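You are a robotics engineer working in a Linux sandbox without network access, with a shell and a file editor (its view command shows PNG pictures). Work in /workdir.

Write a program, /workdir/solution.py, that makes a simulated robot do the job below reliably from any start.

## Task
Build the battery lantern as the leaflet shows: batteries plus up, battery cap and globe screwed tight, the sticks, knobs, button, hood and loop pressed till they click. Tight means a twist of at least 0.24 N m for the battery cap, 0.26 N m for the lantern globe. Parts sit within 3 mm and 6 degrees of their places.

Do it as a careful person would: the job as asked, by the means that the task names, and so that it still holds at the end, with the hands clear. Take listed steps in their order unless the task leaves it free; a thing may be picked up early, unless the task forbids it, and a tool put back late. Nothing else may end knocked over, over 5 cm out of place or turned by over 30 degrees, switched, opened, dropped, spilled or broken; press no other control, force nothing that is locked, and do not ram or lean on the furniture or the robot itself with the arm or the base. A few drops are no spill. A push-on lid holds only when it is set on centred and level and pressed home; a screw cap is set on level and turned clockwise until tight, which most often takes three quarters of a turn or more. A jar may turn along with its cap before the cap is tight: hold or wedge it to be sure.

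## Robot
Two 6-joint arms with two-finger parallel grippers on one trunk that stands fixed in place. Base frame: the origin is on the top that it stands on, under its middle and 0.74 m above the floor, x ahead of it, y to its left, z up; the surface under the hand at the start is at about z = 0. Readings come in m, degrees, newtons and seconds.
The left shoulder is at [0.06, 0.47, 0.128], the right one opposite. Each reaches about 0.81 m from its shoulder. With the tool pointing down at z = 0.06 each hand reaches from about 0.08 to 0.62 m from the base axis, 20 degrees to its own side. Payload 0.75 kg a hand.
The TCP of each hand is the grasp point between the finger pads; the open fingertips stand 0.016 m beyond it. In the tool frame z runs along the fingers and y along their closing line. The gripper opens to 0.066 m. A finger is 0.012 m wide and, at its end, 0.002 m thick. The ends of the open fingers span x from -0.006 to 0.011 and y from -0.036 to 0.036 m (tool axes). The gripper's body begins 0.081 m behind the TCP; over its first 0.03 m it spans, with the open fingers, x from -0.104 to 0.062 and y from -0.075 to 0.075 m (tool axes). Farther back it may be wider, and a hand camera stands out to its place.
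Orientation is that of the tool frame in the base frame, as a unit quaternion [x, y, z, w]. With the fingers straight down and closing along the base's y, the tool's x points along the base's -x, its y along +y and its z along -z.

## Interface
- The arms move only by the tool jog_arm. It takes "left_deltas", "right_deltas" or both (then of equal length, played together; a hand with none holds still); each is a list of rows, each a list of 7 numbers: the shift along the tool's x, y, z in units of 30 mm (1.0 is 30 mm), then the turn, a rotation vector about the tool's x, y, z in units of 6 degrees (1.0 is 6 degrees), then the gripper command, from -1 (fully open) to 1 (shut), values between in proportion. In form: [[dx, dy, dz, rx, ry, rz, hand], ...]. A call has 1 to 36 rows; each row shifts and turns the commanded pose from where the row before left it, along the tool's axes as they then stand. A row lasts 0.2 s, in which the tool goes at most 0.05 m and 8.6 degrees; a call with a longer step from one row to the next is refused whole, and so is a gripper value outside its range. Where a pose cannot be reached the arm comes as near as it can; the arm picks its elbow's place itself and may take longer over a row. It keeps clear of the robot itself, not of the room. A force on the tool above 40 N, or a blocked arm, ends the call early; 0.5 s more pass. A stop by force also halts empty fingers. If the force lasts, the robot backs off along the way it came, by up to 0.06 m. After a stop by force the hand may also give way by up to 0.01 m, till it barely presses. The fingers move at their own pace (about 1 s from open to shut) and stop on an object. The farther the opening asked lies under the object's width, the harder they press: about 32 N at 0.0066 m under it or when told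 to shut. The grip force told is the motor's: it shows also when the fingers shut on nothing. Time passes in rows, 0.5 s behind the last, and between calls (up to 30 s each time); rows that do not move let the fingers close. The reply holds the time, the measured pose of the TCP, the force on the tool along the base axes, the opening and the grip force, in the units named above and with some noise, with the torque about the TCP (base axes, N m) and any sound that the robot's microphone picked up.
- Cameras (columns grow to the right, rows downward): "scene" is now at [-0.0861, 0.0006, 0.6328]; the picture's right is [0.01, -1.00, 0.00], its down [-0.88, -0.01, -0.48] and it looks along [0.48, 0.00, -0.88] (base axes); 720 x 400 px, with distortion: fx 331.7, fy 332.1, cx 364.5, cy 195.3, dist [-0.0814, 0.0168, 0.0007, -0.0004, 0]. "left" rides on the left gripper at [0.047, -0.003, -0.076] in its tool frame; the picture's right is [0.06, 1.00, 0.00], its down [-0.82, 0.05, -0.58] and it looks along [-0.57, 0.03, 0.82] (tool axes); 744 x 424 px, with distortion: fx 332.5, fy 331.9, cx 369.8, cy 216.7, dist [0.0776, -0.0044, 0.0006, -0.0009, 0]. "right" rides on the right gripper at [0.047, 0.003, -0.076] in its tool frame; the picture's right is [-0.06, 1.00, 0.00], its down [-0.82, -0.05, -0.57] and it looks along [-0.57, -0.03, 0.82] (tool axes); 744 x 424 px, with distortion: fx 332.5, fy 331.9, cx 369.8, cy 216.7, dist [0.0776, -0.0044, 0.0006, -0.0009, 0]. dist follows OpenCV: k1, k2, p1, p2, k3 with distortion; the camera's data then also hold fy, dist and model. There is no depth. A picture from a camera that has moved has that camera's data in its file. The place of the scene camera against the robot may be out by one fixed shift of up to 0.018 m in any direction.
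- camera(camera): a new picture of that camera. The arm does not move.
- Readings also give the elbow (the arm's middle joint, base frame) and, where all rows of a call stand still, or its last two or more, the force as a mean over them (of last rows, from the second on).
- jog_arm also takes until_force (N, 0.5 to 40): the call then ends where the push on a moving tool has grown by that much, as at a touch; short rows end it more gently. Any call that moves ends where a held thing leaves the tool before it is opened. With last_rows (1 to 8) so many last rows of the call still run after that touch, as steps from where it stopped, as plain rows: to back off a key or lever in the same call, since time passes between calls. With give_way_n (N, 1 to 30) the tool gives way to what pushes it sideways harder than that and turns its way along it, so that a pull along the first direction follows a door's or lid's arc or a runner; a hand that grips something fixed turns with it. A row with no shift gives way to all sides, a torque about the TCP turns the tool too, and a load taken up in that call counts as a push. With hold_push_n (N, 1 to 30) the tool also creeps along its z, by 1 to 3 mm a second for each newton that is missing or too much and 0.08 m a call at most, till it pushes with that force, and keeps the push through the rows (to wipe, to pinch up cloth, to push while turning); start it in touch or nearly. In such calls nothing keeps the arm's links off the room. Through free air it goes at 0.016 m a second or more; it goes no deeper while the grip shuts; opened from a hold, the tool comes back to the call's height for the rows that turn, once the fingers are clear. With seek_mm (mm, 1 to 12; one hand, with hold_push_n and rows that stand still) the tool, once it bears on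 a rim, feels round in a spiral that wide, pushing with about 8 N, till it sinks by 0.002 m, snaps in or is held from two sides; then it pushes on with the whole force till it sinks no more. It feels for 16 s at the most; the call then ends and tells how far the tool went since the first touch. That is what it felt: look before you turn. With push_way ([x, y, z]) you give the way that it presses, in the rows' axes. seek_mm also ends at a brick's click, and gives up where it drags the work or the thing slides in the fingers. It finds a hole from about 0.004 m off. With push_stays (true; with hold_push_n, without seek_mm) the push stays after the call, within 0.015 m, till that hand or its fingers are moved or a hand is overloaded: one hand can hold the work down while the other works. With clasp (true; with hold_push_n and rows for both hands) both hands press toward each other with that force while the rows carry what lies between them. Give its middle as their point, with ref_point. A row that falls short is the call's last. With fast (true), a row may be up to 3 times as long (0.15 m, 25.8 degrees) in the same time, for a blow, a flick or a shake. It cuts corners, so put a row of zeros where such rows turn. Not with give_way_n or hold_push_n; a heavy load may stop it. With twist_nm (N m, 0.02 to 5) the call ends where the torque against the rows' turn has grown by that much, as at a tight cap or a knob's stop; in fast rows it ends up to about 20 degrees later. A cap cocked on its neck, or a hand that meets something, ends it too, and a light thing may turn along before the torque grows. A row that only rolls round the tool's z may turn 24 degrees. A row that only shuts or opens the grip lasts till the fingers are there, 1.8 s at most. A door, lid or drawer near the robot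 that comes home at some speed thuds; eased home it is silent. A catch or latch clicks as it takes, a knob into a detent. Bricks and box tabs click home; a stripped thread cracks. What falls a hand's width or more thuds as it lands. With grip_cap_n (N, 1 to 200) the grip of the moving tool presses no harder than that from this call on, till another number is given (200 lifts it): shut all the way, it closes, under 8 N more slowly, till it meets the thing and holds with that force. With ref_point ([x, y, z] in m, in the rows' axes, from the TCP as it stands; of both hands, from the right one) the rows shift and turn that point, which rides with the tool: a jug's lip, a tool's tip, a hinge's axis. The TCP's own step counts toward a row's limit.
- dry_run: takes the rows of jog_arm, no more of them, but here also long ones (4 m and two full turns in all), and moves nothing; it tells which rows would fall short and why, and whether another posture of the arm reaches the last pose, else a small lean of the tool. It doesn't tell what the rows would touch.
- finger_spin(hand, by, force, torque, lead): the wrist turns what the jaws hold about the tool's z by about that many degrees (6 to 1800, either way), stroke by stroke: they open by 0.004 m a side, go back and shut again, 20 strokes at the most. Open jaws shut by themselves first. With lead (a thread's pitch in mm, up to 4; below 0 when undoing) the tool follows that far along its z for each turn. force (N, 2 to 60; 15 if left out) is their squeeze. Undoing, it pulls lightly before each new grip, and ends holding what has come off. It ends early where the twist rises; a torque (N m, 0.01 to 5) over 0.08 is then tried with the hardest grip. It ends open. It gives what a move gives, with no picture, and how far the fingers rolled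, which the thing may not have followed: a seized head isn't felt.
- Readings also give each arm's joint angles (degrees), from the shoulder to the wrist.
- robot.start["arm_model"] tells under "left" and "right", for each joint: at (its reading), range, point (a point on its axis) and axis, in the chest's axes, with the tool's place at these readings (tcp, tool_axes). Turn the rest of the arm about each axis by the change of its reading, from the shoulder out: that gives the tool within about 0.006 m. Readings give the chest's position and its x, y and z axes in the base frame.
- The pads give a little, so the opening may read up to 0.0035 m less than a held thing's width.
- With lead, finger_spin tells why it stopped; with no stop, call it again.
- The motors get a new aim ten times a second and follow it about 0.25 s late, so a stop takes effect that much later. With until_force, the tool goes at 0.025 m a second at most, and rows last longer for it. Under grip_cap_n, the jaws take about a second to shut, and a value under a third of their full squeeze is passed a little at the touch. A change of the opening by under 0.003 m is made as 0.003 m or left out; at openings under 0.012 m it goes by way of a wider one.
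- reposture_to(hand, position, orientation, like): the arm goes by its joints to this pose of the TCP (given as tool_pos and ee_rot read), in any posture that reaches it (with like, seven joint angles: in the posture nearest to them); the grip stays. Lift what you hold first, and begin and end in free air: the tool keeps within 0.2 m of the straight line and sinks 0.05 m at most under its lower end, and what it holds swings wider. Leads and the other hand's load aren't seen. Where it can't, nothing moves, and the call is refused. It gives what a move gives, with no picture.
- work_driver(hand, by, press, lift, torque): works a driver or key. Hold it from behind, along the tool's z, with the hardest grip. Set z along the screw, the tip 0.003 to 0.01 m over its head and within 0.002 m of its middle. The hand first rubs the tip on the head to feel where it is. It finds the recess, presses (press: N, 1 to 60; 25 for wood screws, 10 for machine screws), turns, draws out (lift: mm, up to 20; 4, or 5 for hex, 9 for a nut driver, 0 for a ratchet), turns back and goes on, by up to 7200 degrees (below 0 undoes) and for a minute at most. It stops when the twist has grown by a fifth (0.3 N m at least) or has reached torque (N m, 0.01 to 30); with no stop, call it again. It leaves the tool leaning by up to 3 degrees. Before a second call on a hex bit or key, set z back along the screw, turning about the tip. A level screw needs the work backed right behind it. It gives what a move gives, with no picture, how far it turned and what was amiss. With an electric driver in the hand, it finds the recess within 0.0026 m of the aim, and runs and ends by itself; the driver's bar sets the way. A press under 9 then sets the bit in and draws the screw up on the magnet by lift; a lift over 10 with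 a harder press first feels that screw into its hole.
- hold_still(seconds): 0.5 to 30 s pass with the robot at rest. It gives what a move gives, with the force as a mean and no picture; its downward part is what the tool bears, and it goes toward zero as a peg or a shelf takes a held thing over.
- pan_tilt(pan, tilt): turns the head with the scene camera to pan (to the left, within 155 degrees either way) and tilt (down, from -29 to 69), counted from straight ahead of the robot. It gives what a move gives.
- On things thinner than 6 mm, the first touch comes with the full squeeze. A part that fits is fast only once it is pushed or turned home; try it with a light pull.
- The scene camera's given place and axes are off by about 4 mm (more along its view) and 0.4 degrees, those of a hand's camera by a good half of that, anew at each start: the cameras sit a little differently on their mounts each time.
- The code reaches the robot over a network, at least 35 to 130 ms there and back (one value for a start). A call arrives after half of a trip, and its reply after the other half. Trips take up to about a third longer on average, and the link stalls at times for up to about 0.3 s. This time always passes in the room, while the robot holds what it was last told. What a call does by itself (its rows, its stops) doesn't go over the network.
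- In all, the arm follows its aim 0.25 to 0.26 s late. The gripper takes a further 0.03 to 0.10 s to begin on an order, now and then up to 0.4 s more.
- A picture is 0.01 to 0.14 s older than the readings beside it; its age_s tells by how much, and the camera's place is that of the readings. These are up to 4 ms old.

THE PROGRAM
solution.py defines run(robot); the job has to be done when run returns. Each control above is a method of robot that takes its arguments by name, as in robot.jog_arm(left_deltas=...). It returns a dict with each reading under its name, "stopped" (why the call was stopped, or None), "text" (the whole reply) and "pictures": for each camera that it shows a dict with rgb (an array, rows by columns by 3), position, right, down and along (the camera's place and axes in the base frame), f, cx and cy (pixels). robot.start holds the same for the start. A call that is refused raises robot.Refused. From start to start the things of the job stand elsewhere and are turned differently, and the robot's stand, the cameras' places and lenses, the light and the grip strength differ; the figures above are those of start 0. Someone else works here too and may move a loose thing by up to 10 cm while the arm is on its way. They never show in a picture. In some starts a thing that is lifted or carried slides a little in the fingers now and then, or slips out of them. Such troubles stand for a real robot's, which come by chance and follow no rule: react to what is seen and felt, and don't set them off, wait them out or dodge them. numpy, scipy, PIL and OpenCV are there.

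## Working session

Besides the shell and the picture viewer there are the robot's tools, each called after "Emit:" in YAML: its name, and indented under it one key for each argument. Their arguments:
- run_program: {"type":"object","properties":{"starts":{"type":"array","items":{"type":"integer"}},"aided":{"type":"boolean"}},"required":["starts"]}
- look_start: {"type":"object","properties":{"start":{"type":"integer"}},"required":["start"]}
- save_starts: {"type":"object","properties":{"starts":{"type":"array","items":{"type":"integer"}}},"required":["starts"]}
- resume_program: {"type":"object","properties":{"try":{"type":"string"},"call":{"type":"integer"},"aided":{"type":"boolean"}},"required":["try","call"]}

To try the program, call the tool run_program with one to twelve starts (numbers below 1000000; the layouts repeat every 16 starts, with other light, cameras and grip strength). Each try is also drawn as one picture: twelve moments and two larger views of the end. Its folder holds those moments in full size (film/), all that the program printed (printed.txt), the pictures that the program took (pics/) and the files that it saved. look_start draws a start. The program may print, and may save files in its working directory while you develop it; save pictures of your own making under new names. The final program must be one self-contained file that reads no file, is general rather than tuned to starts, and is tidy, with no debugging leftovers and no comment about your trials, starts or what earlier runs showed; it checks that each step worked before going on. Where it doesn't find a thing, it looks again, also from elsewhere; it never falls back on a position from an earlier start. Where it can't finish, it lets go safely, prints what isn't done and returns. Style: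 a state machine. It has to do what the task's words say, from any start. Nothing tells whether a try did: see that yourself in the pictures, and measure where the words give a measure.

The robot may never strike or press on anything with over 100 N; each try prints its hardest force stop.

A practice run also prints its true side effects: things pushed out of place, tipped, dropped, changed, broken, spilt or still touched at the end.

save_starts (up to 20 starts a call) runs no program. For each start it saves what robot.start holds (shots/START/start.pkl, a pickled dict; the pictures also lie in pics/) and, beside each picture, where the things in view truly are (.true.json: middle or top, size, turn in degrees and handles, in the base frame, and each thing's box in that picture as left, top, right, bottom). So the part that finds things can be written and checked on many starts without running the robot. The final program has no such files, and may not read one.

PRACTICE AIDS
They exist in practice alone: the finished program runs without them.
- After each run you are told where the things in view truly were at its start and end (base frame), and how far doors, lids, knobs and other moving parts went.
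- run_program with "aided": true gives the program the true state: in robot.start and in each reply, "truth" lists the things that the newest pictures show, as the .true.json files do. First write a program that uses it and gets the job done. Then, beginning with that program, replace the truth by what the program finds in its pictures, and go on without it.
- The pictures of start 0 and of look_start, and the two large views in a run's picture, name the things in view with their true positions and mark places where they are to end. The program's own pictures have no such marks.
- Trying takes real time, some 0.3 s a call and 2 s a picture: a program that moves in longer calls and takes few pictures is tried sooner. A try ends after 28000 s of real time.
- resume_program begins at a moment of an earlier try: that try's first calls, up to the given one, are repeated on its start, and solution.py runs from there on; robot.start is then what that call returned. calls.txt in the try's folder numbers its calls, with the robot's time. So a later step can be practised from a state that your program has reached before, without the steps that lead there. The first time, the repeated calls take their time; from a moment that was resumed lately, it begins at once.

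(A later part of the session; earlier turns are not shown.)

```bash
cd /workdir && cat src/e_space.py src/f_calibrate.py
```

```text
# ---------------------------------------------------------------- free space

class Block:
    """An obstacle: a box with rounded upright edges, or a cylinder."""

    def __init__(self, frame, radius, low, high, half=(0, 0)):
        self.back, self.radius, self.low, self.high, self.half = inverse(frame), radius, low, high, np.array(half)

    def distance(self, points):
        local = apply(self.back, points)
        beyond = np.maximum(abs(local[..., :2]) - self.half, 0)
        flat = np.hypot(beyond[..., 0], beyond[..., 1]) - self.radius
        tall = np.maximum(self.low - local[..., 2], local[..., 2] - self.high)
        return np.where((flat > 0) & (tall > 0), np.hypot(flat, tall), np.maximum(flat, tall))


def carried(tools, points):
    """Points of the tool's frame for an array of tool frames."""
    return points @ np.swapaxes(tools[..., :3, :3], -1, -2) + tools[..., None, :3, 3]


def clearance(points, blocks, far=0.04):
    """The distance from each point of some clouds to the nearest block, up to `far`."""
    middles = points.mean(1)
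    extents = np.linalg.norm(points - middles[:, None], axis=2).max(1)
    least = np.full(points.shape[:2], far)
    for block in blocks:
        near = np.flatnonzero(block.distance(middles) < extents + far)
        if len(near):
            least[near] = np.minimum(least[near], block.distance(points[near]))
    return least


def comfortable(arm, joints):
    """Which postures are well within the joints' ranges and away from the stretched elbow and the straight wrist."""
    low, high = arm.chain.limits.T + np.array([[8], [-8]]) * DEG
    low[[2, 3, 4]], high[3] = (arm.chain.crook + 22 * DEG, -130 * DEG, 14 * DEG), 130 * DEG
    return ((joints > low) & (joints < high)).all(-1)


def gaps(arm, joints, points, blocks):
    """The clearance of each of the hand's points, and of the forearm, from blocks and table, for an array of postures."""
    elbow, wrist, tools = arm.chain.links(joints)
    forearm = wrist[:, None] + np.linspace(0, 0.6, 4)[:, None] * (elbow - wrist)[:, None]
    skin = carried(tools, points)
    return np.c_[np.minimum(clearance(skin, blocks), skin[..., 2]), clearance(forearm, blocks, 0.08) - 0.04]


def room(arm, joints, points, blocks):
    return gaps(arm, joints, points, blocks).min(1)


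def strain(arm, joints, points, blocks):
    """How awkward each posture is, by its reach, its twist and its nearness to obstacles; infinite where it is impossible."""
    costs = np.full(len(joints), np.inf)
    able = np.flatnonzero(comfortable(arm, joints))
    if len(able):
        joints = joints[able]
        wanted = np.r_[np.interp(-points[:, 2], [-0.01, 0.07], [0.008, 0.025]), [0.03] * 4]
        share = gaps(arm, joints, points, blocks) / wanted
        costs[able] = (4 * np.sort(np.maximum(1 - share, 0) ** 2)[:, -12:].mean(1) + 4 * np.maximum(1 - share.min(1), 0) ** 2
                       + 0.1 * joints[:, 5] ** 2 + (np.maximum(60 * DEG - joints[:, 2], 0) / (25 * DEG)) ** 2)
        costs[able[share.min(1) < 0.12]] = np.inf
    return costs


def raised(arm, joints, height, reach=np.inf):
    """The posture with the tool at least at a height, and the wrist drawn in to a reach or as far as that height takes."""
    tool = arm.chain.forward(joints)
    tool[2, 3] = max(tool[2, 3], height)
    wrist = tool[:3, 3] - arm.chain.hand * tool[:3, 2] - arm.chain.shoulder
    radius, most = np.linalg.norm(wrist[:2]), min(reach, np.sqrt(max(0.575 ** 2 - wrist[2] ** 2, 0.05)))
    tool[:2, 3] += wrist[:2] / radius * (np.clip(radius, 0.22, most) - radius)
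    return arm.chain.backward(tool)


def detours(arm, start, goal):
    """Lists of postures between two others, the low and short ones first."""
    yield []
    chance = np.random.default_rng(0)
    for height in (0.06, 0.09, 0.12, 0.15, 0.19, 0.23, 0.29):
        first, last = raised(arm, start, height), raised(arm, goal, height)
        yield [first, last]
        for reach in (0.38, 0.27) if abs(goal - start)[0] > 0.25 else ():
            yield [first, raised(arm, start, height, reach), raised(arm, goal, height, reach), last]
    for _ in range(50):
        first, last = (raised(arm, joints, chance.uniform(0.1, 0.3)) for joints in (start, goal))
        yield [first, (first + last) / 2 + chance.normal(0, [0.3, 0.3, 0.3, 0.1, 0.3, 0.3]), last]


def route(arm, goal, points, blocks, margin=0.022):
    """Joint angles that lead to the goal with room all the way, or else the roomiest way found; and its shortfall."""
    start = arm.joints
    ends = room(arm, np.array([start, goal]), points, blocks) - 2 * MM
    best = None, np.inf
    for vias in detours(arm, start, goal):
        if not vias or comfortable(arm, np.array(vias)).all():
            corners = [start, *vias, goal]
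            dense = np.vstack([np.linspace(a, b, int(abs(b - a) @ [30, 30, 20, 12, 12, 6]) + 2) for a, b in zip(corners, corners[1:])])
            places = arm.chain.forward(dense)[:, :3, 3]
            wanted = (ends + 0.2 * np.linalg.norm(places[:, None] - places[[0, -1]], axis=2)).min(1).clip(None, margin)
            shortfall = (wanted - room(arm, dense, points, blocks)).max()
            if shortfall < best[1] - 1 * MM:
                best = corners[1:], shortfall
            if shortfall < 1 * MM:
                break
    return best


def efforts(arm, tools, opening, blocks, lift, slant=0.06):
    """How awkward each of an array of tool frames is, if it is also to be left straight upward and the fingers close level."""
    above = tools.copy()
    above[..., 2, 3] += lift
    tilts = np.arccos(np.clip(-tools[..., 2, 2], -1, 1))
    points = hand_points(opening)
    able = (tilts < 82 * DEG) & (abs(tools[..., 2, 1]) < slant)
    able[able] = (tools[able][:, 2, :3] @ points.T).min(1) + tools[able][:, 2, 3] > 0
    able[able] = comfortable(arm, arm.joints_for(above[able]))
    costs = np.full(tilts.shape, np.inf)
    costs[able] = strain(arm, arm.joints_for(tools[able]), points, blocks) + (tilts[able] / (25 * DEG)) ** 2
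    return costs

# ---------------------------------------------------------------- calibration

def spins(count):
    """Frames turned about z in even steps."""
    return np.array([pose(turn(UP * 2 * np.pi * index / count)) for index in range(count)])


def viewing_tools(arm, point, distances, pitches, count=24, aside=28 * DEG):
    """Tool frames from which the hand's camera has a point well in view, beside the fingers."""
    sight = np.array([-np.sin(aside), 0, np.cos(aside)])
    tools = [pose(rotation, -rotation @ (arm.mount[:3, 3] + distance * sight))
             for rotation in (turn([0, pitch * DEG, 0]) @ DOWN for pitch in pitches) for distance in distances]
    return (pose(None, point) @ spins(count)[:, None] @ np.array(tools)).reshape(-1, 4, 4)


FLAW_SIZES = np.r_[[0.03] * 6, [0.015] * 3]
SIGHTING_NOISE = np.r_[[0.35 * MM] * 3, [0.13 * DEG] * 3]


def calibration_postures(arm, foot, blocks, count=7):
    """The postures from which pictures of the foot tell most about the arm's flaws, in a short order."""
    joints = arm.joints_for(viewing_tools(arm, foot[:3, 3] + 0.02 * UP, (0.19, 0.24, 0.29), (-45, -25, 0, 20, 35), 12))
    joints = joints[comfortable(arm, joints)]
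    joints = joints[room(arm, joints, hand_points(0.066), blocks) > 0.039]
    back = np.linalg.inv(arm.tool_at(joints, arm.flaws)) @ foot
    slopes = np.array([[change_between(frame, foot) for frame in arm.tool_at(joints, arm.flaws + step * 1e-4) @ back]
                       for step in np.diag(FLAW_SIZES)]).transpose(1, 2, 0) / 1e-4
    slopes = np.concatenate([slopes, np.tile(np.eye(6)[:, [0, 1, 5]] * 0.02, (len(joints), 1, 1))], 2) / SIGHTING_NOISE[:, None]
    gains, known, chosen = slopes.transpose(0, 2, 1) @ slopes, np.eye(12), []
    for _ in range(count):
        chosen.append(np.linalg.slogdet(known + gains)[1].argmax())
        known = known + gains[chosen[-1]]
        gains[chosen[-1]] = 0
    order = [joints[index] for index in chosen]
    order.sort(key=lambda posture: posture[5] - posture[0])
    return order if abs(order[0] - arm.joints)[5] < abs(order[-1] - arm.joints)[5] else order[::-1]


def fit_mount(arm, views):
    """Places the camera on the hand by the outlines of the open fingers."""
    for view in views:
        view.frame, view.screens = np.eye(4), []
    fit = Fit(finger_shape(66), views, inverse(arm.told_mount), spread(3, 0.25), scales=(12, 9, 6, 4, 3, 2, 1, 1))
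    if fit.quality > 0.3:
        arm.mount = inverse(fit.frame)


def fit_flaws(sightings, guess):
    """Sets the arms' flaws from sightings {arm: [(motor angles, the foot in the camera's frame)]}; returns the foot's frame."""
    def foot_of(values):
        return nudged(guess, np.r_[values[:2], 0, 0, 0, values[2]])

    def misses(values):
        found = [values[:3] / [0.03, 0.03, 0.1], values[3:4] / 0.01]
        for (arm, seen), flaws in zip(sightings.items(), values[4:].reshape(-1, 9)):
            found.append(flaws / FLAW_SIZES)
            if seen:
                motors, frames = (np.array(column) for column in zip(*seen))
                frames[:, :3, 3] *= 1 + values[3]
                found += [change_between(frame, foot_of(values)) / SIGHTING_NOISE for frame in arm.tool_at(motors, flaws) @ arm.mount @ frames]
        return np.concatenate(found)

    result = least_squares(misses, np.r_[np.zeros(4), *(arm.flaws for arm in sightings)], x_scale=0.01, loss="soft_l1", f_scale=2)
    for arm, flaws in zip(sightings, result.x[4:].reshape(-1, 9)):
        arm.flaws = flaws
    return foot_of(result.x)
```

```bash
cd /workdir && cat src/g_detect.py src/h_scene.py
```

```text
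# ---------------------------------------------------------------- finding things

class Part:
    """A part with its frame, and how well that explained the picture it was found in."""

    def __init__(self, kind, frame, score=1.0):
        self.kind, self.frame, self.score = kind, frame, score
        self.moves = self.troubles = 0

    @property
    def middle(self):
        return apply(self.frame, self.kind.middle)

    @property
    def lying(self):
        return abs(self.frame[2, 2]) < 0.7

    def turned(self, angle):
        """The part's frame turned about the vertical through its middle."""
        return pose(turn(UP * angle), self.middle) @ shifted(self.frame, -self.middle)


class Chart:
    """A view projected onto the table, as tones that tell how each cell differs from the table's wood."""

    CELL = 2 * MM

    def __init__(self, view, screens, middle=(0.28, 0.03), half=(0.42, 0.83)):
        self.eye, self.corner = view.eye, np.subtract(middle[:2], half)
        rows, columns = 6 * (np.array(half) / self.CELL / 3).astype(int)
        grid = np.dstack([*np.mgrid[:rows, :columns], np.zeros((rows, columns))]) * self.CELL + [*self.corner, 0]
        coarse = grid[1::3, 1::3]
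        sight = unit(coarse - view.eye)
        shown = view.inside(view.project(coarse), 6) & (sight @ view.frame[:3, 2] > 0.5) & (sight[..., 2] < -0.38)
        shown[shown] = ~hidden(coarse[shown], view.eye, screens)
        self.shown = cv2.erode(shown.repeat(3, 0).repeat(3, 1).astype(np.uint8), np.ones((3, 3))) > 0
        blurred = cv2.GaussianBlur(view.image, (0, 0), max(0.01, 0.16 / view.eye[2] - 0.25))
        logs = np.log(cv2.remap(blurred, view.project(grid).astype(np.float32), None, cv2.INTER_LINEAR) + 12)
        tones = logs @ np.array([[1, 0, 0], [-1, 1, 0.5], [0, -1, 0]], np.float32)
        wood = self.shown & (tones[..., 0] > 0.08) & (tones[..., 1] > 0.18) & (tones[..., 2] > 2.1)
        if wood.any():
            tones -= np.median(tones[wood], 0)
        wood = (self.shown & (abs(tones) < [0.1, 0.15, 0.15]).all(-1)).astype(np.float32)
        sums = cv2.blur(np.dstack([tones * wood[..., None], wood]), (131, 131))
        self.plain = np.dstack([tones - sums[..., :3] / (sums[..., 3:] + 0.02), np.ones_like(wood)]) * self.shown[..., None]
        self.energy = np.dstack([(self.plain[..., :3] ** 2).sum(-1), ~self.shown])

    def cells(self, points):
        """The row and column in which points show."""
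        flat = self.eye[:2] + (points[..., :2] - self.eye[:2]) * self.eye[2] / np.maximum(self.eye[2] - points[..., 2:], 0.03)
        return (flat - self.corner) / self.CELL

    def place(self, cell, height):
        """The point at a height that shows in a cell."""
        return self.eye + (np.r_[np.array(cell) * self.CELL + self.corner, 0] - self.eye) * (1 - height / self.eye[2])

    def shows(self, part):
        """The share of a part that is in view."""
        cells = self.cells(apply(part.frame, part.kind.points)).round().astype(int)
        within = ((cells >= 0) & (cells < self.shown.shape)).all(1)
        return self.shown[tuple(cells[within].T)].sum() / len(cells)

    def blank(self, sketch, frame, grow=1):
        """Takes the cells that a thing explains out of the search."""
        mask = np.zeros(self.shown.shape, np.uint8)
        for _, points in sketch:
            cv2.fillConvexPoly(mask, cv2.convexHull(self.cells(apply(frame, points)).round().astype(np.int32)[:, ::-1].copy()), 1)
        self.drop(np.nonzero(cv2.dilate(mask, np.ones((2 * grow + 1,) * 2))))

    def drop(self, mask):
        self.shown[mask], self.plain[mask], self.energy[mask] = False, 0, (0, 1)

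    def likeness(self, tone):
        tone = np.array(TONES[tone], np.float32)
        distance = self.energy[..., 0] - cv2.transform(self.plain, np.r_[2 * tone, 0][None]) + tone @ tone
        return np.maximum(1 - distance / (0.6 * tone @ tone), 0)

    def regions(self, mask, bridge, trim, area):
        """The outlines on the table of a mask's large regions, with small holes bridged and thin parts trimmed."""
        mask = cv2.morphologyEx(mask.astype(np.uint8), cv2.MORPH_CLOSE, np.ones((bridge, bridge)))
        solid = cv2.drawContours(mask, cv2.findContours(mask, cv2.RETR_EXTERNAL, cv2.CHAIN_APPROX_SIMPLE)[0], -1, 1, cv2.FILLED)
        outlines = cv2.findContours(cv2.morphologyEx(solid, cv2.MORPH_OPEN, np.ones((trim, trim))), cv2.RETR_EXTERNAL, cv2.CHAIN_APPROX_NONE)[0]
        return [(outline[:, 0, ::-1] * self.CELL + self.corner).astype(np.float32)
                for outline in outlines if cv2.contourArea(outline) * self.CELL ** 2 > area]

    def within(self, outline):
        """The cells inside the convex hull of some points on the table."""
        cells = ((outline - self.corner) / self.CELL).round().astype(np.int32)[:, ::-1].copy()
        return cv2.fillConvexPoly(np.zeros(self.shown.shape, np.uint8), cv2.convexHull(cells), 1) > 0

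    def crop(self):
        """Takes all that lies off the wooden top out of the search."""
        woods = self.regions(self.shown & (self.energy[..., 0] < 0.02), 3, 9, 0.004)
        if woods:
            self.drop(~self.within(np.vstack(woods)))

    def leaflets(self):
        """The frames of the standing leaflets, at the middle of their lower edge with x pointing behind it, and their half widths."""
        for outline in self.regions(self.likeness("paper") > 0.75, 5, 15, 0.012):
            if np.median(self.plain[self.within(outline) & self.shown, 2]) < 0.125:
                continue
            corners = cv2.approxPolyDP(cv2.convexHull(outline), 0.006, True)[:, 0].astype(float)
            edges = [(end - start, (start + end) / 2) for start, end in zip(corners, np.roll(corners, -1, 0))]
            along, middle = max(edges, key=lambda edge: -edge[0][1] - 2 * abs(edge[0][0]))
            if middle[0] > 0.2:
                yield pose(turn(UP * (heading(along) + np.pi / 2)), [*middle, 0]), np.linalg.norm(along) / 2

    def spots(self):
        """The middles and radii of the small things that nothing explains."""
        for outline in self.regions(self.energy[..., 0] > 0.1, 3, 3, 0.0001):
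            middle, radius = cv2.minEnclosingCircle(outline)
            if radius < 0.04:
                yield self.place((middle - self.corner) / self.CELL, 0.02) * [1, 1, 0], radius

    def draw(self, kind, frame):
        """The tones that a part would show, the cells it would cover, and the corner cell of both."""
        level = apply(inverse(frame), self.eye)[2]
        patches = sorted(kind.sketch, key=lambda patch: -abs(patch[1][:, 2].mean() - level))
        outlines = [self.cells(apply(frame, points)) for _, points in patches]
        corner = np.vstack(outlines).min(0).astype(int) - 5
        size = np.vstack(outlines).max(0).astype(int) + 7 - corner
        canvas = np.zeros((*(3 * size), 4), np.float32)
        for (tone, _), outline in zip(patches, outlines):
            polygon = cv2.convexHull((3 * (outline - corner) + 1).round().astype(np.int32)[:, ::-1].copy())
            cv2.fillConvexPoly(canvas, polygon, (*TONES[tone], 1))
        canvas = cv2.GaussianBlur(cv2.resize(canvas, size[::-1].tolist(), interpolation=cv2.INTER_AREA), (3, 3), 0.7)
        return canvas[..., :3], canvas[..., 3], corner

    def match(self, kind, frame, reach):
        """Moves a part over the table to where it explains most of what is seen in and around it."""
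        if not self.shows(Part(kind, frame)):
            return Part(kind, frame, 0)
        tones, cover, corner = self.draw(kind, frame)
        reach = int(reach / self.CELL)
        low, high = corner - reach, corner + cover.shape + reach
        window = np.s_[max(low[0], 0):high[0], max(low[1], 0):high[1]]
        border = [*zip(np.maximum(-low, 0), np.maximum(high - self.shown.shape, 0)), (0, 0)]
        square = (tones ** 2).sum(-1)
        around = 2 * cv2.dilate(cover, np.ones((7, 7))) - cv2.dilate(cover, np.ones((3, 3)))
        gain = cv2.matchTemplate(np.pad(self.plain[window], border), np.dstack([2 * tones, -square]), cv2.TM_CCORR)
        total = cv2.matchTemplate(np.pad(self.energy[window] - np.float32([0, 1]), border) + np.float32([0, 1]),
                                  np.dstack([around, 0.4 * square]), cv2.TM_CCORR)
        scores = gain / (total + 0.03 * square.sum())
        best = np.array(np.unravel_index(scores.argmax(), scores.shape))
        shift = (best - reach) * self.CELL * (1 - apply(frame, kind.middle)[2] / self.eye[2])
        return Part(kind, shifted(frame, [*shift, 0]), float(scores.max()))

    def seeds(self, kind, count):
        """For each clear tone of a part, the cells that look most like a patch of that tone and of its size."""
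        size = (0.008 if kind is LOOP else kind.radius) / self.CELL / 2
        for tone in dict.fromkeys(tone for tone, _ in kind.sketch if np.linalg.norm(TONES[tone]) > 0.2):
            likeness = cv2.resize(self.likeness(tone), None, fx=0.5, fy=0.5, interpolation=cv2.INTER_AREA)
            response = cv2.GaussianBlur(likeness, (0, 0), 0.8 * size) - cv2.GaussianBlur(likeness, (0, 0), 1.7 * size)
            peaks = np.argwhere((response > 0.015) & (response == cv2.dilate(response, np.ones((5, 5)))))
            yield from 2 * peaks[np.argsort(-response[tuple(peaks.T)])[:count]] + 0.5

    def fitting(self, kind, cell):
        """The likeliest rest of a part that shows in a cell."""
        found = []
        for rest, doubt in kind.rests:
            turns = 12 if kind in (FOOT, RACK, LOOP) or abs(rest[2, 2]) < 0.5 else 4 if kind is CAP else 1
            middle = apply(rest, kind.middle)
            spot = pose(None, self.place(cell, middle[2]) * [1, 1, 0])
            frames = spot @ spins(turns) @ shifted(rest, -middle * [1, 1, 0])
            best = max((self.match(kind, frame, 0.008 + 0.2 * kind.height) for frame in frames), key=lambda part: part.score)
            for step in (12, 6, 3) if best.score > 0.3 and turns == 12 else ():
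                best = max([best] + [self.match(kind, best.turned(way * step * DEG), 0.004) for way in (-1, 1)], key=lambda part: part.score)
            best.score -= doubt
            found.append(best)
            if best.score > 0.75:
                break
        return max(found, key=lambda part: part.score)

    def candidates(self, kind, count=1):
        """Parts of a kind at the likeliest cells, the best first; the search ends once enough of them are beyond doubt."""
        found = []
        for cell in self.seeds(kind, 3 + 3 * kind.count):
            part = self.fitting(kind, cell)
            twins = [other for other in found if np.linalg.norm(other.middle - part.middle) < 0.012]
            if all(other.score < part.score for other in twins):
                found = [other for other in found if other not in twins] + [part]
            if sum(other.score > 0.68 for other in found) >= count:
                break
        return sorted(found, key=lambda part: -part.score)

# ---------------------------------------------------------------- the table

def rod(start, end, radius):
    return Shape().tube(0, radius / MM, 0, np.linalg.norm(end - start) / MM).placed(pose(swing(UP, unit(end - start)), start))


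def body_screens(arms, looking=None):
    """The solids of the robot that may hide the table; of the arm that looks, only its base."""
    screens = rod(0 * UP, 0.02 * UP, 0.064) + rod(0 * UP, MAST_TOP, 0.036)
    for arm in arms:
        floor = arm.chain.shoulder * [1, 1, 0]
        screens += rod(floor - 0.01 * UP, floor + 0.015 * UP, 0.112) + rod(floor, floor + 0.17 * UP, 0.08)
        screens += rod(floor + [0, 0, 0.03], floor + [-0.22, 0, 0.03], 0.075)
        if arm is not looking:
            elbow, wrist, tool = arm.chain.links(arm.joints)
            screens += rod(arm.chain.shoulder, elbow, 0.06) + rod(elbow, wrist, 0.06)
            screens += Shape().hull(hand_points(0.066) / MM, -10).placed(tool)
    return screens


MAST_TOP = np.array([-0.2, 0, 0.5])
LEAFLET = np.array([(0, 0), (0.08, 0.27), (0.19, 0)])
NEST_BOARD = (np.array([0.0, 0]), (0.075, 0.065), 0.006)
RACK_BOARD = (np.array([-0.022, 0]), (0.046, 0.08), 0.01)


class Table:
    """What is known of the things on the table. The frames of fitted parts are relative to the foot."""

    def __init__(self, arms):
        self.arms = arms
        self.foot = self.rack = None
        self.leaflets, self.clutter = [], []
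        self.loose, self.fitted, self.phantoms = [], [], []

    def has(self, kind):
        return [part for part in self.fitted if part.kind is kind]

    def frame_of(self, kind):
        return self.foot if kind is FOOT else self.foot @ self.has(kind)[-1].frame

    def lantern_shape(self, origin):
        """The lantern as far as it is built, in the axes of a frame."""
        foot = inverse(origin) @ self.foot
        shape = Shape().join(foot_shape(bare=not self.has(CAP)), foot)
        for part in self.fitted:
            shape.join(part.kind.shape, foot @ part.frame, edges=part.kind is not BATTERY or not self.has(CAP))
        return shape

    def shift(self, shift):
        """Moves all that the head has seen, once the place of its camera is better known."""
        self.foot, self.rack = (frame if frame is None else shifted(frame, shift) for frame in (self.foot, self.rack))
        self.leaflets = [(shifted(frame, shift), half) for frame, half in self.leaflets]
        self.clutter = [(middle + shift, radius) for middle, radius in self.clutter]
        for part in self.loose:
            part.frame = shifted(part.frame, shift)

    def boards(self):
        """Frame, half size and height of the boards that things can stand on."""
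        return [(frame @ pose(None, [*middle, 0]), half, height)
                for frame, (middle, half, height) in ((self.foot, NEST_BOARD), (self.rack, RACK_BOARD)) if frame is not None]

    def floor(self, point):
        return max([0] + [height for frame, half, height in self.boards() if (abs(apply(inverse(frame), point)[:2]) < half).all()])

    def blocks(self, but=None):
        neck = self.foot @ pose(None, [*NECK * MM, 0])
        blocks = [Block(self.foot, 0.011, 0, 0.0195, (0.045, 0.033)), Block(neck, 0.029, 0, 0.042), Block(neck, 0.025, 0, 0.054),
                  Block(np.eye(4), 0.06, 0, 0.03), Block(pose(swing(UP, unit(MAST_TOP))), 0.04, 0, 0.7)]
        blocks += [Block(frame, 0, 0, height, half) for frame, half, height in self.boards()]
        blocks += [Block(frame @ pose(turn([0, 0.3, 0]), [0.025, 0, 0]), 0, 0, 0.29, (0.03, half + 0.006)) for frame, half in self.leaflets]
        blocks += [Block(pose(None, middle), radius, 0, 0.036) for middle, radius in self.clutter]
        if self.rack is not None:
            blocks += [Block(self.rack @ pose(None, [*np.array(at) * MM, 0]), radius, 0, height)
                       for places, radius, height in ((HOLDERS, 0.009, 0.02), (WELLS, 0.011, 0.032)) for at in places]
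        for arm in self.arms:
            base = pose(None, arm.chain.shoulder * [1, 1, 0])
            blocks += [Block(base, 0.08, 0, 0.17), Block(base, 0.105, 0, 0.012)]
        for kind, frame in [(part.kind, self.foot @ part.frame) for part in self.fitted] + [(part.kind, part.frame) for part in self.loose if part is not but]:
            blocks += [Block(frame, *section) for section in kind.profile]
        return blocks

    def screens(self):
        """The solids of the leaflets and the lantern."""
        screens = []
        for frame, half in self.leaflets:
            screens += Shape().hull([np.array([x, y, z]) / MM for x, z in LEAFLET for y in (-half, half)], -4).placed(frame)
        for part in self.fitted:
            for radius, low, high in part.kind.profile / MM:
                screens += Shape().tube(0, radius, low, high, skin=-4).placed(self.foot @ part.frame)
        return screens

    def chart(self, view, looking=None, **window):
        """A view's chart without the robot and the fixed things."""
        chart = Chart(view, view.screens + body_screens(self.arms, looking) + self.screens(), **window)
        chart.blank(FOOT.sketch, self.foot, 3)
        if self.rack is not None:
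            chart.blank(RACK.sketch[len(HOLDERS):], self.rack)
        return chart

    def furnish(self, view):
        """Finds the leaflets, the rack and the sticks in it."""
        chart = self.chart(view)
        self.leaflets = list(chart.leaflets())
        for rack in chart.candidates(RACK)[:1]:
            if rack.score > 0.45:
                self.rack = rack.frame
                self.loose = [Part(STICK, rack.frame @ pose(None, np.array([*at, 11]) * MM)) for at in HOLDERS]

    def lacking(self, kind):
        return kind.count - sum(part.kind is kind for part in self.loose + self.fitted)

    def grounded(self, part, eye):
        """The part moved along the line of sight onto the board that it stands on."""
        way = (eye - part.middle) / (eye[2] - part.middle[2])
        part.frame = shifted(part.frame, way * self.floor(part.middle + way * 0.005))
        return part

    def track(self, chart, slack, but=None):
        """Follows the known parts in a chart and blanks them; returns those that should show and do not."""
        gone = []
        for part in sorted(self.loose, key=lambda part: (-part.middle[2], -part.kind.radius)):
            if part is not but:
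                seen = chart.match(part.kind, part.frame, 0.014)
                if seen.score > 0.5 and np.linalg.norm(seen.middle - part.middle) > slack:
                    part.frame = seen.frame
                if seen.score < 0.3 and chart.shows(part) > 0.8:
                    gone.append(part)
                else:
                    chart.blank(part.kind.sketch, seen.frame if seen.score > 0.3 else part.frame)
        return gone

    def discover(self, chart, phantoms, weakest):
        """Adds the parts that are lacking and show in a chart: the plain ones first, and the large before the small."""
        for least in (0.62, weakest):
            for kind in KINDS:
                for part in chart.candidates(kind, self.lacking(kind)) if self.lacking(kind) > 0 else []:
                    if self.lacking(kind) > 0 and min(part.score, chart.match(kind, part.frame, 0.004).score) > least and not any(
                            other.kind is kind and np.linalg.norm(other.middle - part.middle) < 0.025 for other in phantoms):
                        chart.blank(kind.sketch, part.frame)
                        self.loose.append(self.grounded(part, chart.eye))

    def survey(self, view):
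        """Brings everything up to date from the head's view."""
        chart = self.chart(view)
        chart.crop()
        gone = self.track(chart, 0.009)
        self.loose = [part for part in self.loose if part not in gone]
        self.discover(chart, self.phantoms, 0.4)
        self.clutter = [(middle, radius) for middle, radius in chart.spots()
                        if all(np.linalg.norm((part.middle - middle)[:2]) > radius + part.kind.radius + 0.015 for part in self.loose)]

    def reject(self, part):
        """Forgets a part that a close look did not find; its troubles count how often that happened there."""
        self.loose.remove(part)
        part.troubles = 1 + sum(other.kind is part.kind and np.linalg.norm(other.middle - part.middle) < 0.025 for other in self.phantoms)
        self.phantoms.append(part)

    def solids(self, but=None):
        return [solid for part in self.loose if part is not but for solid in part.kind.shape.placed(part.frame)]

    def confirm(self, part, view, arm):
        """Sets a part's frame by its edges in a hand's view; tells whether it is there."""
        chart = self.chart(view, arm, middle=part.middle, half=(0.24, 0.24))
        self.track(chart, 0, part)
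        view.screens = view.screens + self.solids(part)
        twins = [other.middle for other in self.loose if other.kind is part.kind and other is not part]
        guesses = [(part, 8, 25)] + [(self.grounded(seen, view.eye), 3, 0) for seen in chart.candidates(part.kind)[:2]
                                     if seen.score > 0.34 and all(np.linalg.norm(seen.middle - middle) > 0.02 for middle in twins)]
        best = max((Fit(part.kind.shape, view, guess.frame @ pose(turn(UP * roll * DEG)), resting_spread(guess, across), search=reach)
                    for guess, across, reach in guesses for roll in ((0, 16, -16) if part.kind is LOOP else (0,))), key=lambda fit: fit.quality)
        if part.kind is BATTERY and abs(best.frame[2, 2]) < 0.7:
            reverse = Part(BATTERY, best.frame @ pose(turn([np.pi, 0, 0]), UP * 0.036))
            if goldenness(view, reverse.frame) > goldenness(view, best.frame):
                best = Fit(BATTERY.shape, view, reverse.frame, resting_spread(reverse, 3))
        if best.quality > part.kind.sharpness:
            part.frame = best.frame
        return best.quality > part.kind.sharpness


def goldenness(view, frame):
    """How yellow a picture is where a lying battery's plus end would be."""
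    axis = apply(frame, np.linspace(0.038, 0.047, 8)[:, None] * UP)
    aside = unit(np.cross(view.eye - axis[0], frame[:3, 2]))
    skin = axis[:, None] + np.linspace(-3, 3, 5)[:, None] * MM * aside + 6 * MM * np.cross(frame[:3, 2], aside)
    return np.median(np.log(view.colours(view.project(skin.reshape(-1, 3))) + 12) @ [-1, 2, -1])


def resting_spread(part, across):
    """How far a part may be from where it is thought to rest."""
    return spread([across, across, 1.5], [4, 4, 10] if part.kind is LOOP else [1, 1, 10] if part.lying else [0.4, 0.4, 20])


def grip_spread(tool, frame, slide, tip):
    """How far a part may have slid, tipped and rolled between the pads."""
    pads, closing, axis = apply(tool, PAD), tool[:3, 1], frame[:3, 2]
    changes = [np.r_[way * size * MM, 0, 0, 0] for way, size in zip(tool[:3, :3].T, (slide, 0.3, slide / 2))]
    changes += [np.r_[np.cross(way, frame[:3, 3] - point), way] * angle * DEG
                for way, point, angle in ((closing, pads, tip), (axis, frame[:3, 3], 10), (np.cross(closing, axis), pads, 0.7))]
    return np.transpose(changes) @ changes
```

```bash
cd /workdir && cat src/i_plan.py; sed -n 1,250p src/j_job.py
```

```text
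# ---------------------------------------------------------------- planning

class Step:
    """A step of the leaflet. The seats are on a base, as they end up. Over its seat, a part can pass sideways at the
    height `clear`, has found its way in under the height `home`, and is let go from the height `proud`, by opening the
    hand a `gap` wider. A part that hides its seat is held aside by `peek` for the last look, and it may go on at a `tilt`."""

    def __init__(self, kind, base, places, height, fastening, clear, home, proud, gap=7, peek=0, tilt=0):
        self.kind, self.base, self.fastening = kind, base, fastening
        self.seats = [pose(None, np.array([*place, height]) * MM) for place in places]
        self.clear, self.home, self.proud, self.peek = clear * MM, home * MM, proud * MM, peek * MM
        self.opening = min(kind.width + gap * MM, 0.066)
        self.turns = spins(36) @ pose(turn([tilt * DEG, 0, 0]))


AXIS = [(0, 0)]
STEPS = [*(Step(knob, FOOT, [PINS[knob.name]], 20, "click", 10, 7.5, 1.5) for knob in KNOBS),
         Step(BATTERY, FOOT, TUBES, 20, "drop", 34, 12, 4),
         Step(CAP, FOOT, [NECK], 46, "screw", 25, 10, 7, gap=11),
         Step(RING, CAP, AXIS, 28.5, "hook", 16, 14, 12, gap=18, tilt=6),
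         Step(STICK, CAP, SOCKETS, 36.5, "click", 9.5, 8.3, 4.5),
         Step(REFLECTOR, CAP, AXIS, 95, "drop", 8, 4, 0),
         Step(GLOBE, CAP, AXIS, 37, "screw", 79, 10.5, 7, gap=11),
         Step(HOOD, GLOBE, AXIS, 82, "click", 6, 3.5, 1.2, peek=90),
         Step(LOOP, HOOD, AXIS, 28.5, "click", 8.5, 5, 1.2, gap=26)]
HANDOVER_COST = 3


def squared(held):
    """A held part's frame turned about its axis until its y points along the tool's."""
    return held @ pose(turn(UP * (heading(held[1, :3]) - np.pi / 2)))


def clamped(kind, held):
    """A part's frame in the tool's frame once the fingers have straightened and centred it."""
    grip, axis = apply(held, UP * kind.level), held[:3, 2]
    held = pose(swing(axis, unit(axis * [1, 0, 1])), [grip[0], -kind.aside, grip[2]]) @ shifted(held, -grip)
    return held if kind in (CAP, LOOP) else squared(held)


def grasps_of(kind):
    return np.array([kind.grasp(pitch) for pitch in kind.pitches])


def sight_costs(kind):
    """What each pitch costs at the lantern, where the camera must see the seat and not look straight along a slender part."""
    pitches = kind.pitches / DEG
    return (np.maximum(-10 - pitches, 0) / 12) ** 2 + 3 * (kind.level > 4 * kind.radius) * (abs(pitches - 27) < 9)


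def table_grasps(kind, frames, count=36):
    """For each frame and pitch, the tool frames that take a part resting there, with the fingers closing level."""
    sideways = np.cross(UP, frames[:, :3, 2])
    if np.linalg.norm(sideways[0]) < 0.7:
        return frames[:, None, None] @ spins(count) @ grasps_of(kind)[:, None]
    rolls = [pose(turn(UP * (heading(way @ frame[:3, :3]) - np.pi / 2))) for frame, way in zip(frames, sideways)]
    return (frames @ rolls)[:, None, None] @ spins(2) @ grasps_of(kind)[:, None]


def seat_costs(arm, step, seat, blocks):
    tools = shifted(seat, UP * step.proud) @ step.turns @ grasps_of(step.kind)[:, None]
    return efforts(arm, tools, step.opening, blocks, step.clear - step.proud + 0.012, 0.3).min(1) + sight_costs(step.kind)


def next_seat(table, step):
    """The free seat that would be hardest to fill last."""
    base = table.frame_of(step.base)
    taken = [(table.foot @ part.frame)[:3, 3] for part in table.has(step.kind)]
    seats = [pose(table.foot[:3, :3], (base @ seat)[:3, 3]) for seat in step.seats]
    free = [seat for seat in seats if all(np.linalg.norm(seat[:3, 3] - place) > 0.01 for place in taken)]

    def hardness(seat):
        blocks = table.blocks() + [Block(other, *section) for other in free if other is not seat for section in step.kind.profile]
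        return min(seat_costs(arm, step, seat, blocks).min() for arm in table.arms)

    return max(free, key=hardness) if len(free) > 1 else free[0]


def free_spots(table, part, near, count=10):
    """Places on the bare table with room for a part, spread out and as near as can be to some points."""
    spots = np.array([(x, y, 0) for x in np.arange(0, 0.5, 0.02) for y in np.arange(-0.5, 0.5, 0.02)])
    size = max(part.kind.radius, part.kind.height / 2)
    spare = clearance(spots[:, None] + 0.004 * UP, table.blocks(part), 0.1)[:, 0] - size
    costs = np.max([np.linalg.norm((spots - point)[:, :2], axis=1) for point in near], 0) + 2 * np.maximum(0.04 - spare, 0)
    costs[(spare < 0.012) | (np.linalg.norm(spots, axis=1) < 0.11)] = np.inf
    chosen = []
    while len(chosen) < count and np.isfinite(costs.min()):
        chosen.append(spots[costs.argmin()])
        costs[np.linalg.norm(spots - chosen[-1], axis=1) < 0.045] = np.inf
    return chosen


def table_rests(kind, spots):
    """Arrays of frames in which a part can be left at some spots: first standing, if it is steady, and then lying."""
    if kind not in (STICK, LOOP):
        yield np.array([pose(None, spot) for spot in spots])
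    for rest in [rest for rest, _ in kind.rests if abs(rest[2, 2]) < 0.5]:
        lying = spins(12) @ shifted(rest, -apply(rest, kind.middle) * [1, 1, 0])
        yield np.concatenate([pose(None, spot) @ lying for spot in spots[:6]])


def laying_tools(kind, held, rests, lean):
    """The tool frames that hold a part on the table in some rests, or leaning from them by an angle."""
    frames = rests[:, None] @ spins(24 if rests[0, 2, 2] > 0.5 else 2) @ pose(turn([0, lean, 0]))
    frames[..., 2, 3] -= (frames[..., 2, :3] @ kind.points.T).min(-1) + frames[..., 2, 3] if lean else 0
    return (frames @ inverse(squared(held))).reshape(-1, 4, 4)


class Move:
    """A way to take a part: the arm, its tool's frame in the part's frame, and where the part is put down for a new grip, if at all."""

    def __init__(self, arm, grasp, stop, cost):
        self.arm, self.grasp, self.stop, self.cost = arm, grasp, stop, cost


def moves(table, step, part, seat, count=16):
    """The ways to bring a part to its seat, or to a better place on the table, the best first."""
    kind, blocks = part.kind, table.blocks(part)
    frame = shifted(part.frame, UP * max(0, table.floor(part.middle) - apply(part.frame, kind.points)[:, 2].min()) * (kind is not LOOP))
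    for higher in (0, 2.5 * MM, 5 * MM):
        tools = table_grasps(kind, shifted(frame, UP * higher)[None])[0]
        taking = np.array([efforts(arm, tools, kind.opening, blocks, 0.05) for arm in table.arms])
        if np.isfinite(taking.min()):
            break
    onward = np.array([seat_costs(arm, step, seat, blocks) for arm in table.arms])
    stops = np.full(onward.shape, None)
    handover = HANDOVER_COST * (1 + part.moves) ** 2
    if not (taking.min(2) + onward).min() < taking.min() + onward.min() + handover:
        shoulders = [arm.chain.shoulder for arm in table.arms]
        for rests in list(table_rests(kind, free_spots(table, part, shoulders + [seat[:3, 3]])))[:1 if frame[2, 2] > 0.7 and kind is not LOOP else 2]:
            there = np.array([efforts(arm, table_grasps(kind, rests, 12), kind.opening, blocks, 0.05).min(2) for arm in table.arms])
            via = there + (there + onward[:, None]).min((0, 2))[:, None] + handover + 2 * (rests[0, 2, 2] < 0.5)
            for index in zip(*np.nonzero(via.min(1) < onward)):
                stops[index], onward[index] = rests[via.argmin(1)[index]], via.min(1)[index]
    costs = taking + onward[..., None]
    order = zip(*np.unravel_index(np.argsort(costs, axis=None)[:count], costs.shape))
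    return [Move(table.arms[side], inverse(frame) @ tools[pitch, spin], stops[side, pitch], costs[side, pitch, spin])
            for side, pitch, spin in order if np.isfinite(costs[side, pitch, spin])]


def settled(part):
    """The rest on the table that a part falls into from its frame."""
    rest = max((rest for rest, _ in part.kind.rests), key=lambda rest: -abs(rest[2, 2] - part.frame[2, 2]))
    if abs(rest[2, 2]) > 0.7:
        return pose(swing(part.frame[:3, 2], rest[:3, 2]) @ part.frame[:3, :3], part.frame[:3, 3] * [1, 1, 0] + rest[:3, 3])
    return pose(turn(UP * heading(part.frame[:3, 2])), part.frame[:3, 3] * [1, 1, 0]) @ rest

# ---------------------------------------------------------------- the job

GAZES = [(0, 62), (35, 58), (-35, 58), (0, 45)]
TIGHT_TWIST = 0.36
PUSHES = (7, 12, 18, 24, 30, 35)
TIPS = np.array([2.7, 0, 16]) * MM
CROWNS = {RING: (0.052, 0.008), HOOD: (0.016, 0.029), LOOP: (0.007, 0.012)}
PATIENCE = 10


def parking(arm):
    return arm.joints_for(pose(DOWN, [0.3, 0.52 * np.sign(arm.chain.shoulder[1]), 0.24]))


class Job:
    """The state machine: each state does its work, checks it and returns the next state."""

    def __init__(self, robot):
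        self.link = Link(robot)
        self.arms = [Arm(self.link, side) for side in ("left", "right")]
        self.table = Table(self.arms)
        self.head_shift, self.gaze, self.scent = np.zeros(3), None, np.array([0.35, 0.1, 0])
        self.arm, self.step, self.seat, self.part, self.move = self.arms[0], None, None, None, None
        self.held = self.goal = self.lookout = None
        self.resume, self.setbacks, self.tries, self.clicks = self.start, 0, 0, 0
        self.sharpness, self.reviewed, self.tight, self.slipped = 0, False, False, False

    def run(self, state=None):
        state = state or self.start
        while state:
            trace(self, state)
            try:
                state = state()
            except (Setback, self.link.robot.Refused) as setback:
                print(f"Setback in {state.__name__}: {setback}")
                self.setbacks += 1
                state = self.recover if self.setbacks < PATIENCE + 4 else None
        left = [step.kind.name for step in STEPS if len(self.table.has(step.kind)) < len(step.seats)]
        print("Not done: " + ", ".join(left) if left else "The lantern is built.")

    # ---- moves and looks that the states share

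    @property
    def holding(self):
        return self.held is not None and self.arm.width > max(0.3 * self.step.kind.width, self.step.kind.width - 6 * MM)

    @property
    def clicked(self):
        return self.step.fastening == "click" and self.link.clicks > self.clicks

    def go(self, arm, joints):
        points = hand_points(max(arm.width, 0.033 * (1 - arm.grip)))
        if self.held is not None and arm is self.arm:
            points = np.vstack([points, apply(self.held, self.step.kind.points)])
        way, shortfall = route(arm, joints, points, self.table.blocks())
        if shortfall > 0.004: note("route short", shortfall)
        if shortfall > 0.018:
            raise Setback("no clear way")
        arm.follow(way)

    def park(self, but=None):
        for arm in self.arms:
            if arm is not but and abs(arm.joints - parking(arm)).max() > 5 * DEG:
                self.go(arm, parking(arm))

    def head_view(self, gaze=GAZES[0]):
        if gaze != self.gaze:
            self.link.call("pan_tilt", pan=gaze[0], tilt=gaze[1])
            self.gaze = gaze
        view = self.link.view("scene")
        view.frame = shifted(view.frame, self.head_shift)
        return view

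    def peer(self, arm, point, distance, near, solids=(), pitches=(-40, -25, -10, 5, 20)):
        """A hand's view of a point, from a roomy posture near the given one from which nothing hides it."""
        self.park(but=arm)
        tools = viewing_tools(arm, point, (distance, distance + 0.03), pitches, 18, 22 * DEG)
        joints = arm.joints_for(tools)
        costs = strain(arm, joints, hand_points(0.066), self.table.blocks()) + 3 * np.nan_to_num(((joints - near) ** 2).sum(1))
        best = [index for index in np.argsort(costs)[:24] if np.isfinite(costs[index])]
        probes = point + circle(0.008, 0, 6)
        best.sort(key=lambda index: costs[index] + 12 * hidden(probes, (tools[index] @ arm.mount)[:3, 3], solids).mean())
        for index in best[:8]:
            if arm.reaches([raised(arm, joints[index], 0.14), joints[index]]):
                arm.grip = -1.0
                self.go(arm, joints[index])
                return arm.look()
        return None

    def see_held(self, view, widely=False):
        """Measures how the part sits in the fingers, if it shows about as plainly as before; returns how plainly."""
        kind, guess = self.step.kind, view.tool @ self.held
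        fit = Fit(kind.shape, view, guess, grip_spread(view.tool, guess, 2, 3))
        if widely and fit.quality < max(kind.sharpness, 0.85 * self.sharpness):
            pads = apply(view.tool, PAD)
            tilted = [pose(turn(view.tool[:3, 1] * angle * DEG), pads) @ shifted(guess, -pads) for angle in range(-24, 25, 8)]
            fits = [Fit(kind.shape, view, frame, grip_spread(view.tool, frame, 6, 6), search=20) for frame in tilted]
            fit = max([fit] + [other for other in fits if other.quality > fit.quality + 0.1], key=lambda fit: fit.quality)
        note("held", fit.quality, fit.count, show(change_between(inverse(view.tool) @ fit.frame, self.held)), self.arm.width)
        if fit.quality > (0.3 if widely else 0.72 * self.sharpness):
            self.held = inverse(view.tool) @ fit.frame
        return fit.quality

    def see_seat(self, view, with_part=False):
        """Where the seat is in this view, by the lantern as far as it is built, and if wanted by the part that sits on it."""
        shape, screens = self.table.lantern_shape(self.seat), view.screens
        if with_part:
            shape.join(self.step.kind.shape, inverse(self.seat) @ self.part.frame)
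        view.screens = screens + self.table.solids(self.part if with_part else None)
        view.screens += [] if self.held is None else self.step.kind.shape.placed(view.tool @ self.held)
        fit = Fit(shape, view, self.seat, spread([1.8, 1.8, 0.3], 0.25), scales=(6, 4, 3, 2, 1.5, 1, 1))
        view.screens = screens
        note("seat", fit.quality, fit.count, show(change_between(fit.frame, self.seat)), np.sqrt(np.diag(fit.covariance))[:3] * 1e3)
        return fit.frame if fit.quality > 0.25 else self.seat

    def see_fitted(self, view):
        """The part's frame relative to its seat, or None if it is not seen there."""
        step, kind, seat = self.step, self.step.kind, self.see_seat(view)
        view.screens = view.screens + self.table.lantern_shape(seat).placed(seat)
        turns = spins(24)[:8] if kind is CAP else spins(18)[:9] if kind is LOOP else spins(1)
        fit = None
        for heights, covariance in (({0, step.proud}, spread([1.5, 1.5, 2], [1.5, 1.5, 10])), ({step.proud, step.clear}, spread(4, [7, 7, 10]))):
            if fit is None or fit.quality < kind.sharpness:
                fits = [Fit(kind.shape, view, shifted(seat, UP * height) @ spin, covariance, scales=(6, 4, 3, 2, 1, 1)) for height in heights for spin in turns]
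                fit = max([other for other in fits if fit is None or other.quality > fit.quality + 0.1], key=lambda fit: fit.quality, default=fit)
        note("measured", fit.quality, fit.count, show(change_between(fit.frame, seat)))
        return inverse(seat) @ fit.frame if fit.quality > kind.sharpness * (1.05 if self.slipped else 0.8) and fit.count > 20 else None

    def place_of(self, height):
        """The tool's frame that holds the part at a height over its seat."""
        return shifted(self.goal, UP * height)

    def miss(self, goal, point):
        """How far a point of the tool is beside and over the place that it has in a goal frame."""
        shift = apply(self.arm.tool, point) - apply(goal, point)
        return np.linalg.norm(shift[:2]), shift[2]

    def bear_down(self, goal, point, forces=PUSHES):
        """Presses harder and harder until the part clicks or the hand strays, and then eases off without pulling."""
        for force in forces:
            aside, over = self.miss(goal, point)
            if self.clicked or aside > 4.5 * MM or over < -(3 + force / 6) * MM or not self.arm.press(shifted(goal, UP * over), -force * UP, point):
                break
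            note("push", force, show(change_between(self.arm.tool @ pose(None, point), goal @ pose(None, point))), self.arm.read("force"))
        self.arm.press(self.arm.tool, -4 * UP, point)

    def hover(self, tools, opening, height):
        """Brings the better arm to a height over one of some tool frames, given relative to the seat; returns that frame as seen from there."""
        blocks = self.table.blocks(self.part)
        costs = np.array([efforts(arm, self.seat @ tools, opening, blocks, height) + 2 * (arm is not self.arm) for arm in self.arms])
        if not np.isfinite(costs.min()):
            raise Setback(f"no hand can stand over the {self.step.kind.name}")
        side, index = np.unravel_index(costs.argmin(), costs.shape)
        arm = self.arm = self.arms[side]
        self.park(but=arm)
        arm.open_to(0.066)
        self.go(arm, arm.joints_for(shifted(self.seat @ tools[index], UP * height)))
        tool = self.see_seat(arm.look(), with_part=True) @ tools[index]
        arm.settle(shifted(tool, UP * height), 1.2 * MM, 4 * MM, tries=3)
        return tool

    def let_go(self, width, top):
        """Opens the fingers and lifts their tips over a height."""
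        self.held = None
        self.arm.open_to(width)
        self.arm.rise(max(top - apply(self.arm.tool, hand_points(width))[:, 2].min(), 0) + 0.012)

    # ---- getting ready

    def start(self):
        for arm in self.arms:
            arm.grip = -1.0
            arm.follow([parking(arm)])
        return self.find_foot

    def find_foot(self):
        for gaze in GAZES:
            view = self.head_view(gaze)
            for found in Chart(view, body_screens(self.arms)).candidates(FOOT)[:1]:
                fit = Fit(FOOT.shape, view, found.frame, spread(10, [0.4, 0.4, 3]), scales=(3, 2, 1.5, 1, 1))
                if found.score > 0.45 and fit.quality > 0.4:
                    self.head_shift = self.head_shift - UP * fit.frame[2, 3]
                    self.table.foot = pose(turn(UP * heading(fit.frame[:3, 0])), fit.frame[:3, 3] * [1, 1, 0])
                    view = self.head_view()
                    self.table.furnish(view)
                    self.table.survey(view)
                    self.resume = self.calibrate
                    return self.calibrate
        raise Setback("the lantern's foot is not in view")

    def calibrate(self):
        foot, sightings = self.table.foot, {arm: [] for arm in self.arms}
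        for arm, seen in sightings.items():
            self.arm, views = arm, []
            postures = calibration_postures(arm, foot, self.table.blocks())
            for joints in postures:
                self.go(arm, joints)
                views.append(arm.look())
                fit = Fit(FOOT.shape, views[-1], foot, spread(10, 3), search=80 if len(seen) < 3 else 25, scales=(8, 6, 5, 4, 3, 2, 1.5, 1, 1))
                if fit.quality > 0.45:
                    seen.append((views[-1].motors, inverse(views[-1].frame) @ fit.frame))
                if len(views) in (1, len(postures)):
                    fit_mount(arm, views)
                foot = fit_flaws(sightings, foot)
            self.park()
            note("calibrated", len(seen), arm.flaws / DEG, foot[:3, 3])
            if len(seen) < 4:
                raise Setback("the hand's camera does not find the foot")
        shift = (foot - self.table.foot)[:3, 3]
        self.head_shift = self.head_shift + shift
        self.table.shift(shift)
        self.table.foot, self.resume = foot, self.survey
        return self.choose

    def choose(self):
        self.step = next((step for step in STEPS if len(self.table.has(step.kind)) < len(step.seats)), None)
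        if self.step is None:
            return self.finish
        self.seat, self.setbacks = next_seat(self.table, self.step), 0
        return self.survey

    # ---- finding and taking a part

    def wanted(self):
        """The loose part of the step's kind that has given the least trouble."""
        return min((part for part in self.table.loose if part.kind is self.step.kind),
                   key=lambda part: part.troubles - part.score, default=None)

    def survey(self):
        self.park()
        self.table.survey(self.head_view())
        return self.inspect if self.wanted() else self.search

    def search(self):
        """Looks for a part that the head does not see: with the head turned, then with the hands."""
        table = self.table
        for gaze in GAZES[1:3]:
            chart = table.chart(self.head_view(gaze))
            chart.crop()
            table.track(chart, np.inf)
            table.discover(chart, table.phantoms, 0.55)
            if self.wanted():
                return self.inspect
        spots = [np.array([x, y, 0]) for x in (0.06, 0.24, 0.42, 0.58) for y in np.arange(-0.6, 0.61, 0.2)]
        for spot in sorted(spots, key=lambda spot: np.linalg.norm(spot - self.scent)):
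            self.arm = min(self.arms, key=lambda arm: np.linalg.norm(arm.chain.shoulder - spot))
            view = self.peer(self.arm, spot, 0.28, self.arm.joints_for(pose(DOWN, [0.3, spot[1], 0.2])), table.screens())
            if view:
                chart = table.chart(view, self.arm, middle=spot, half=(0.3, 0.3))
```

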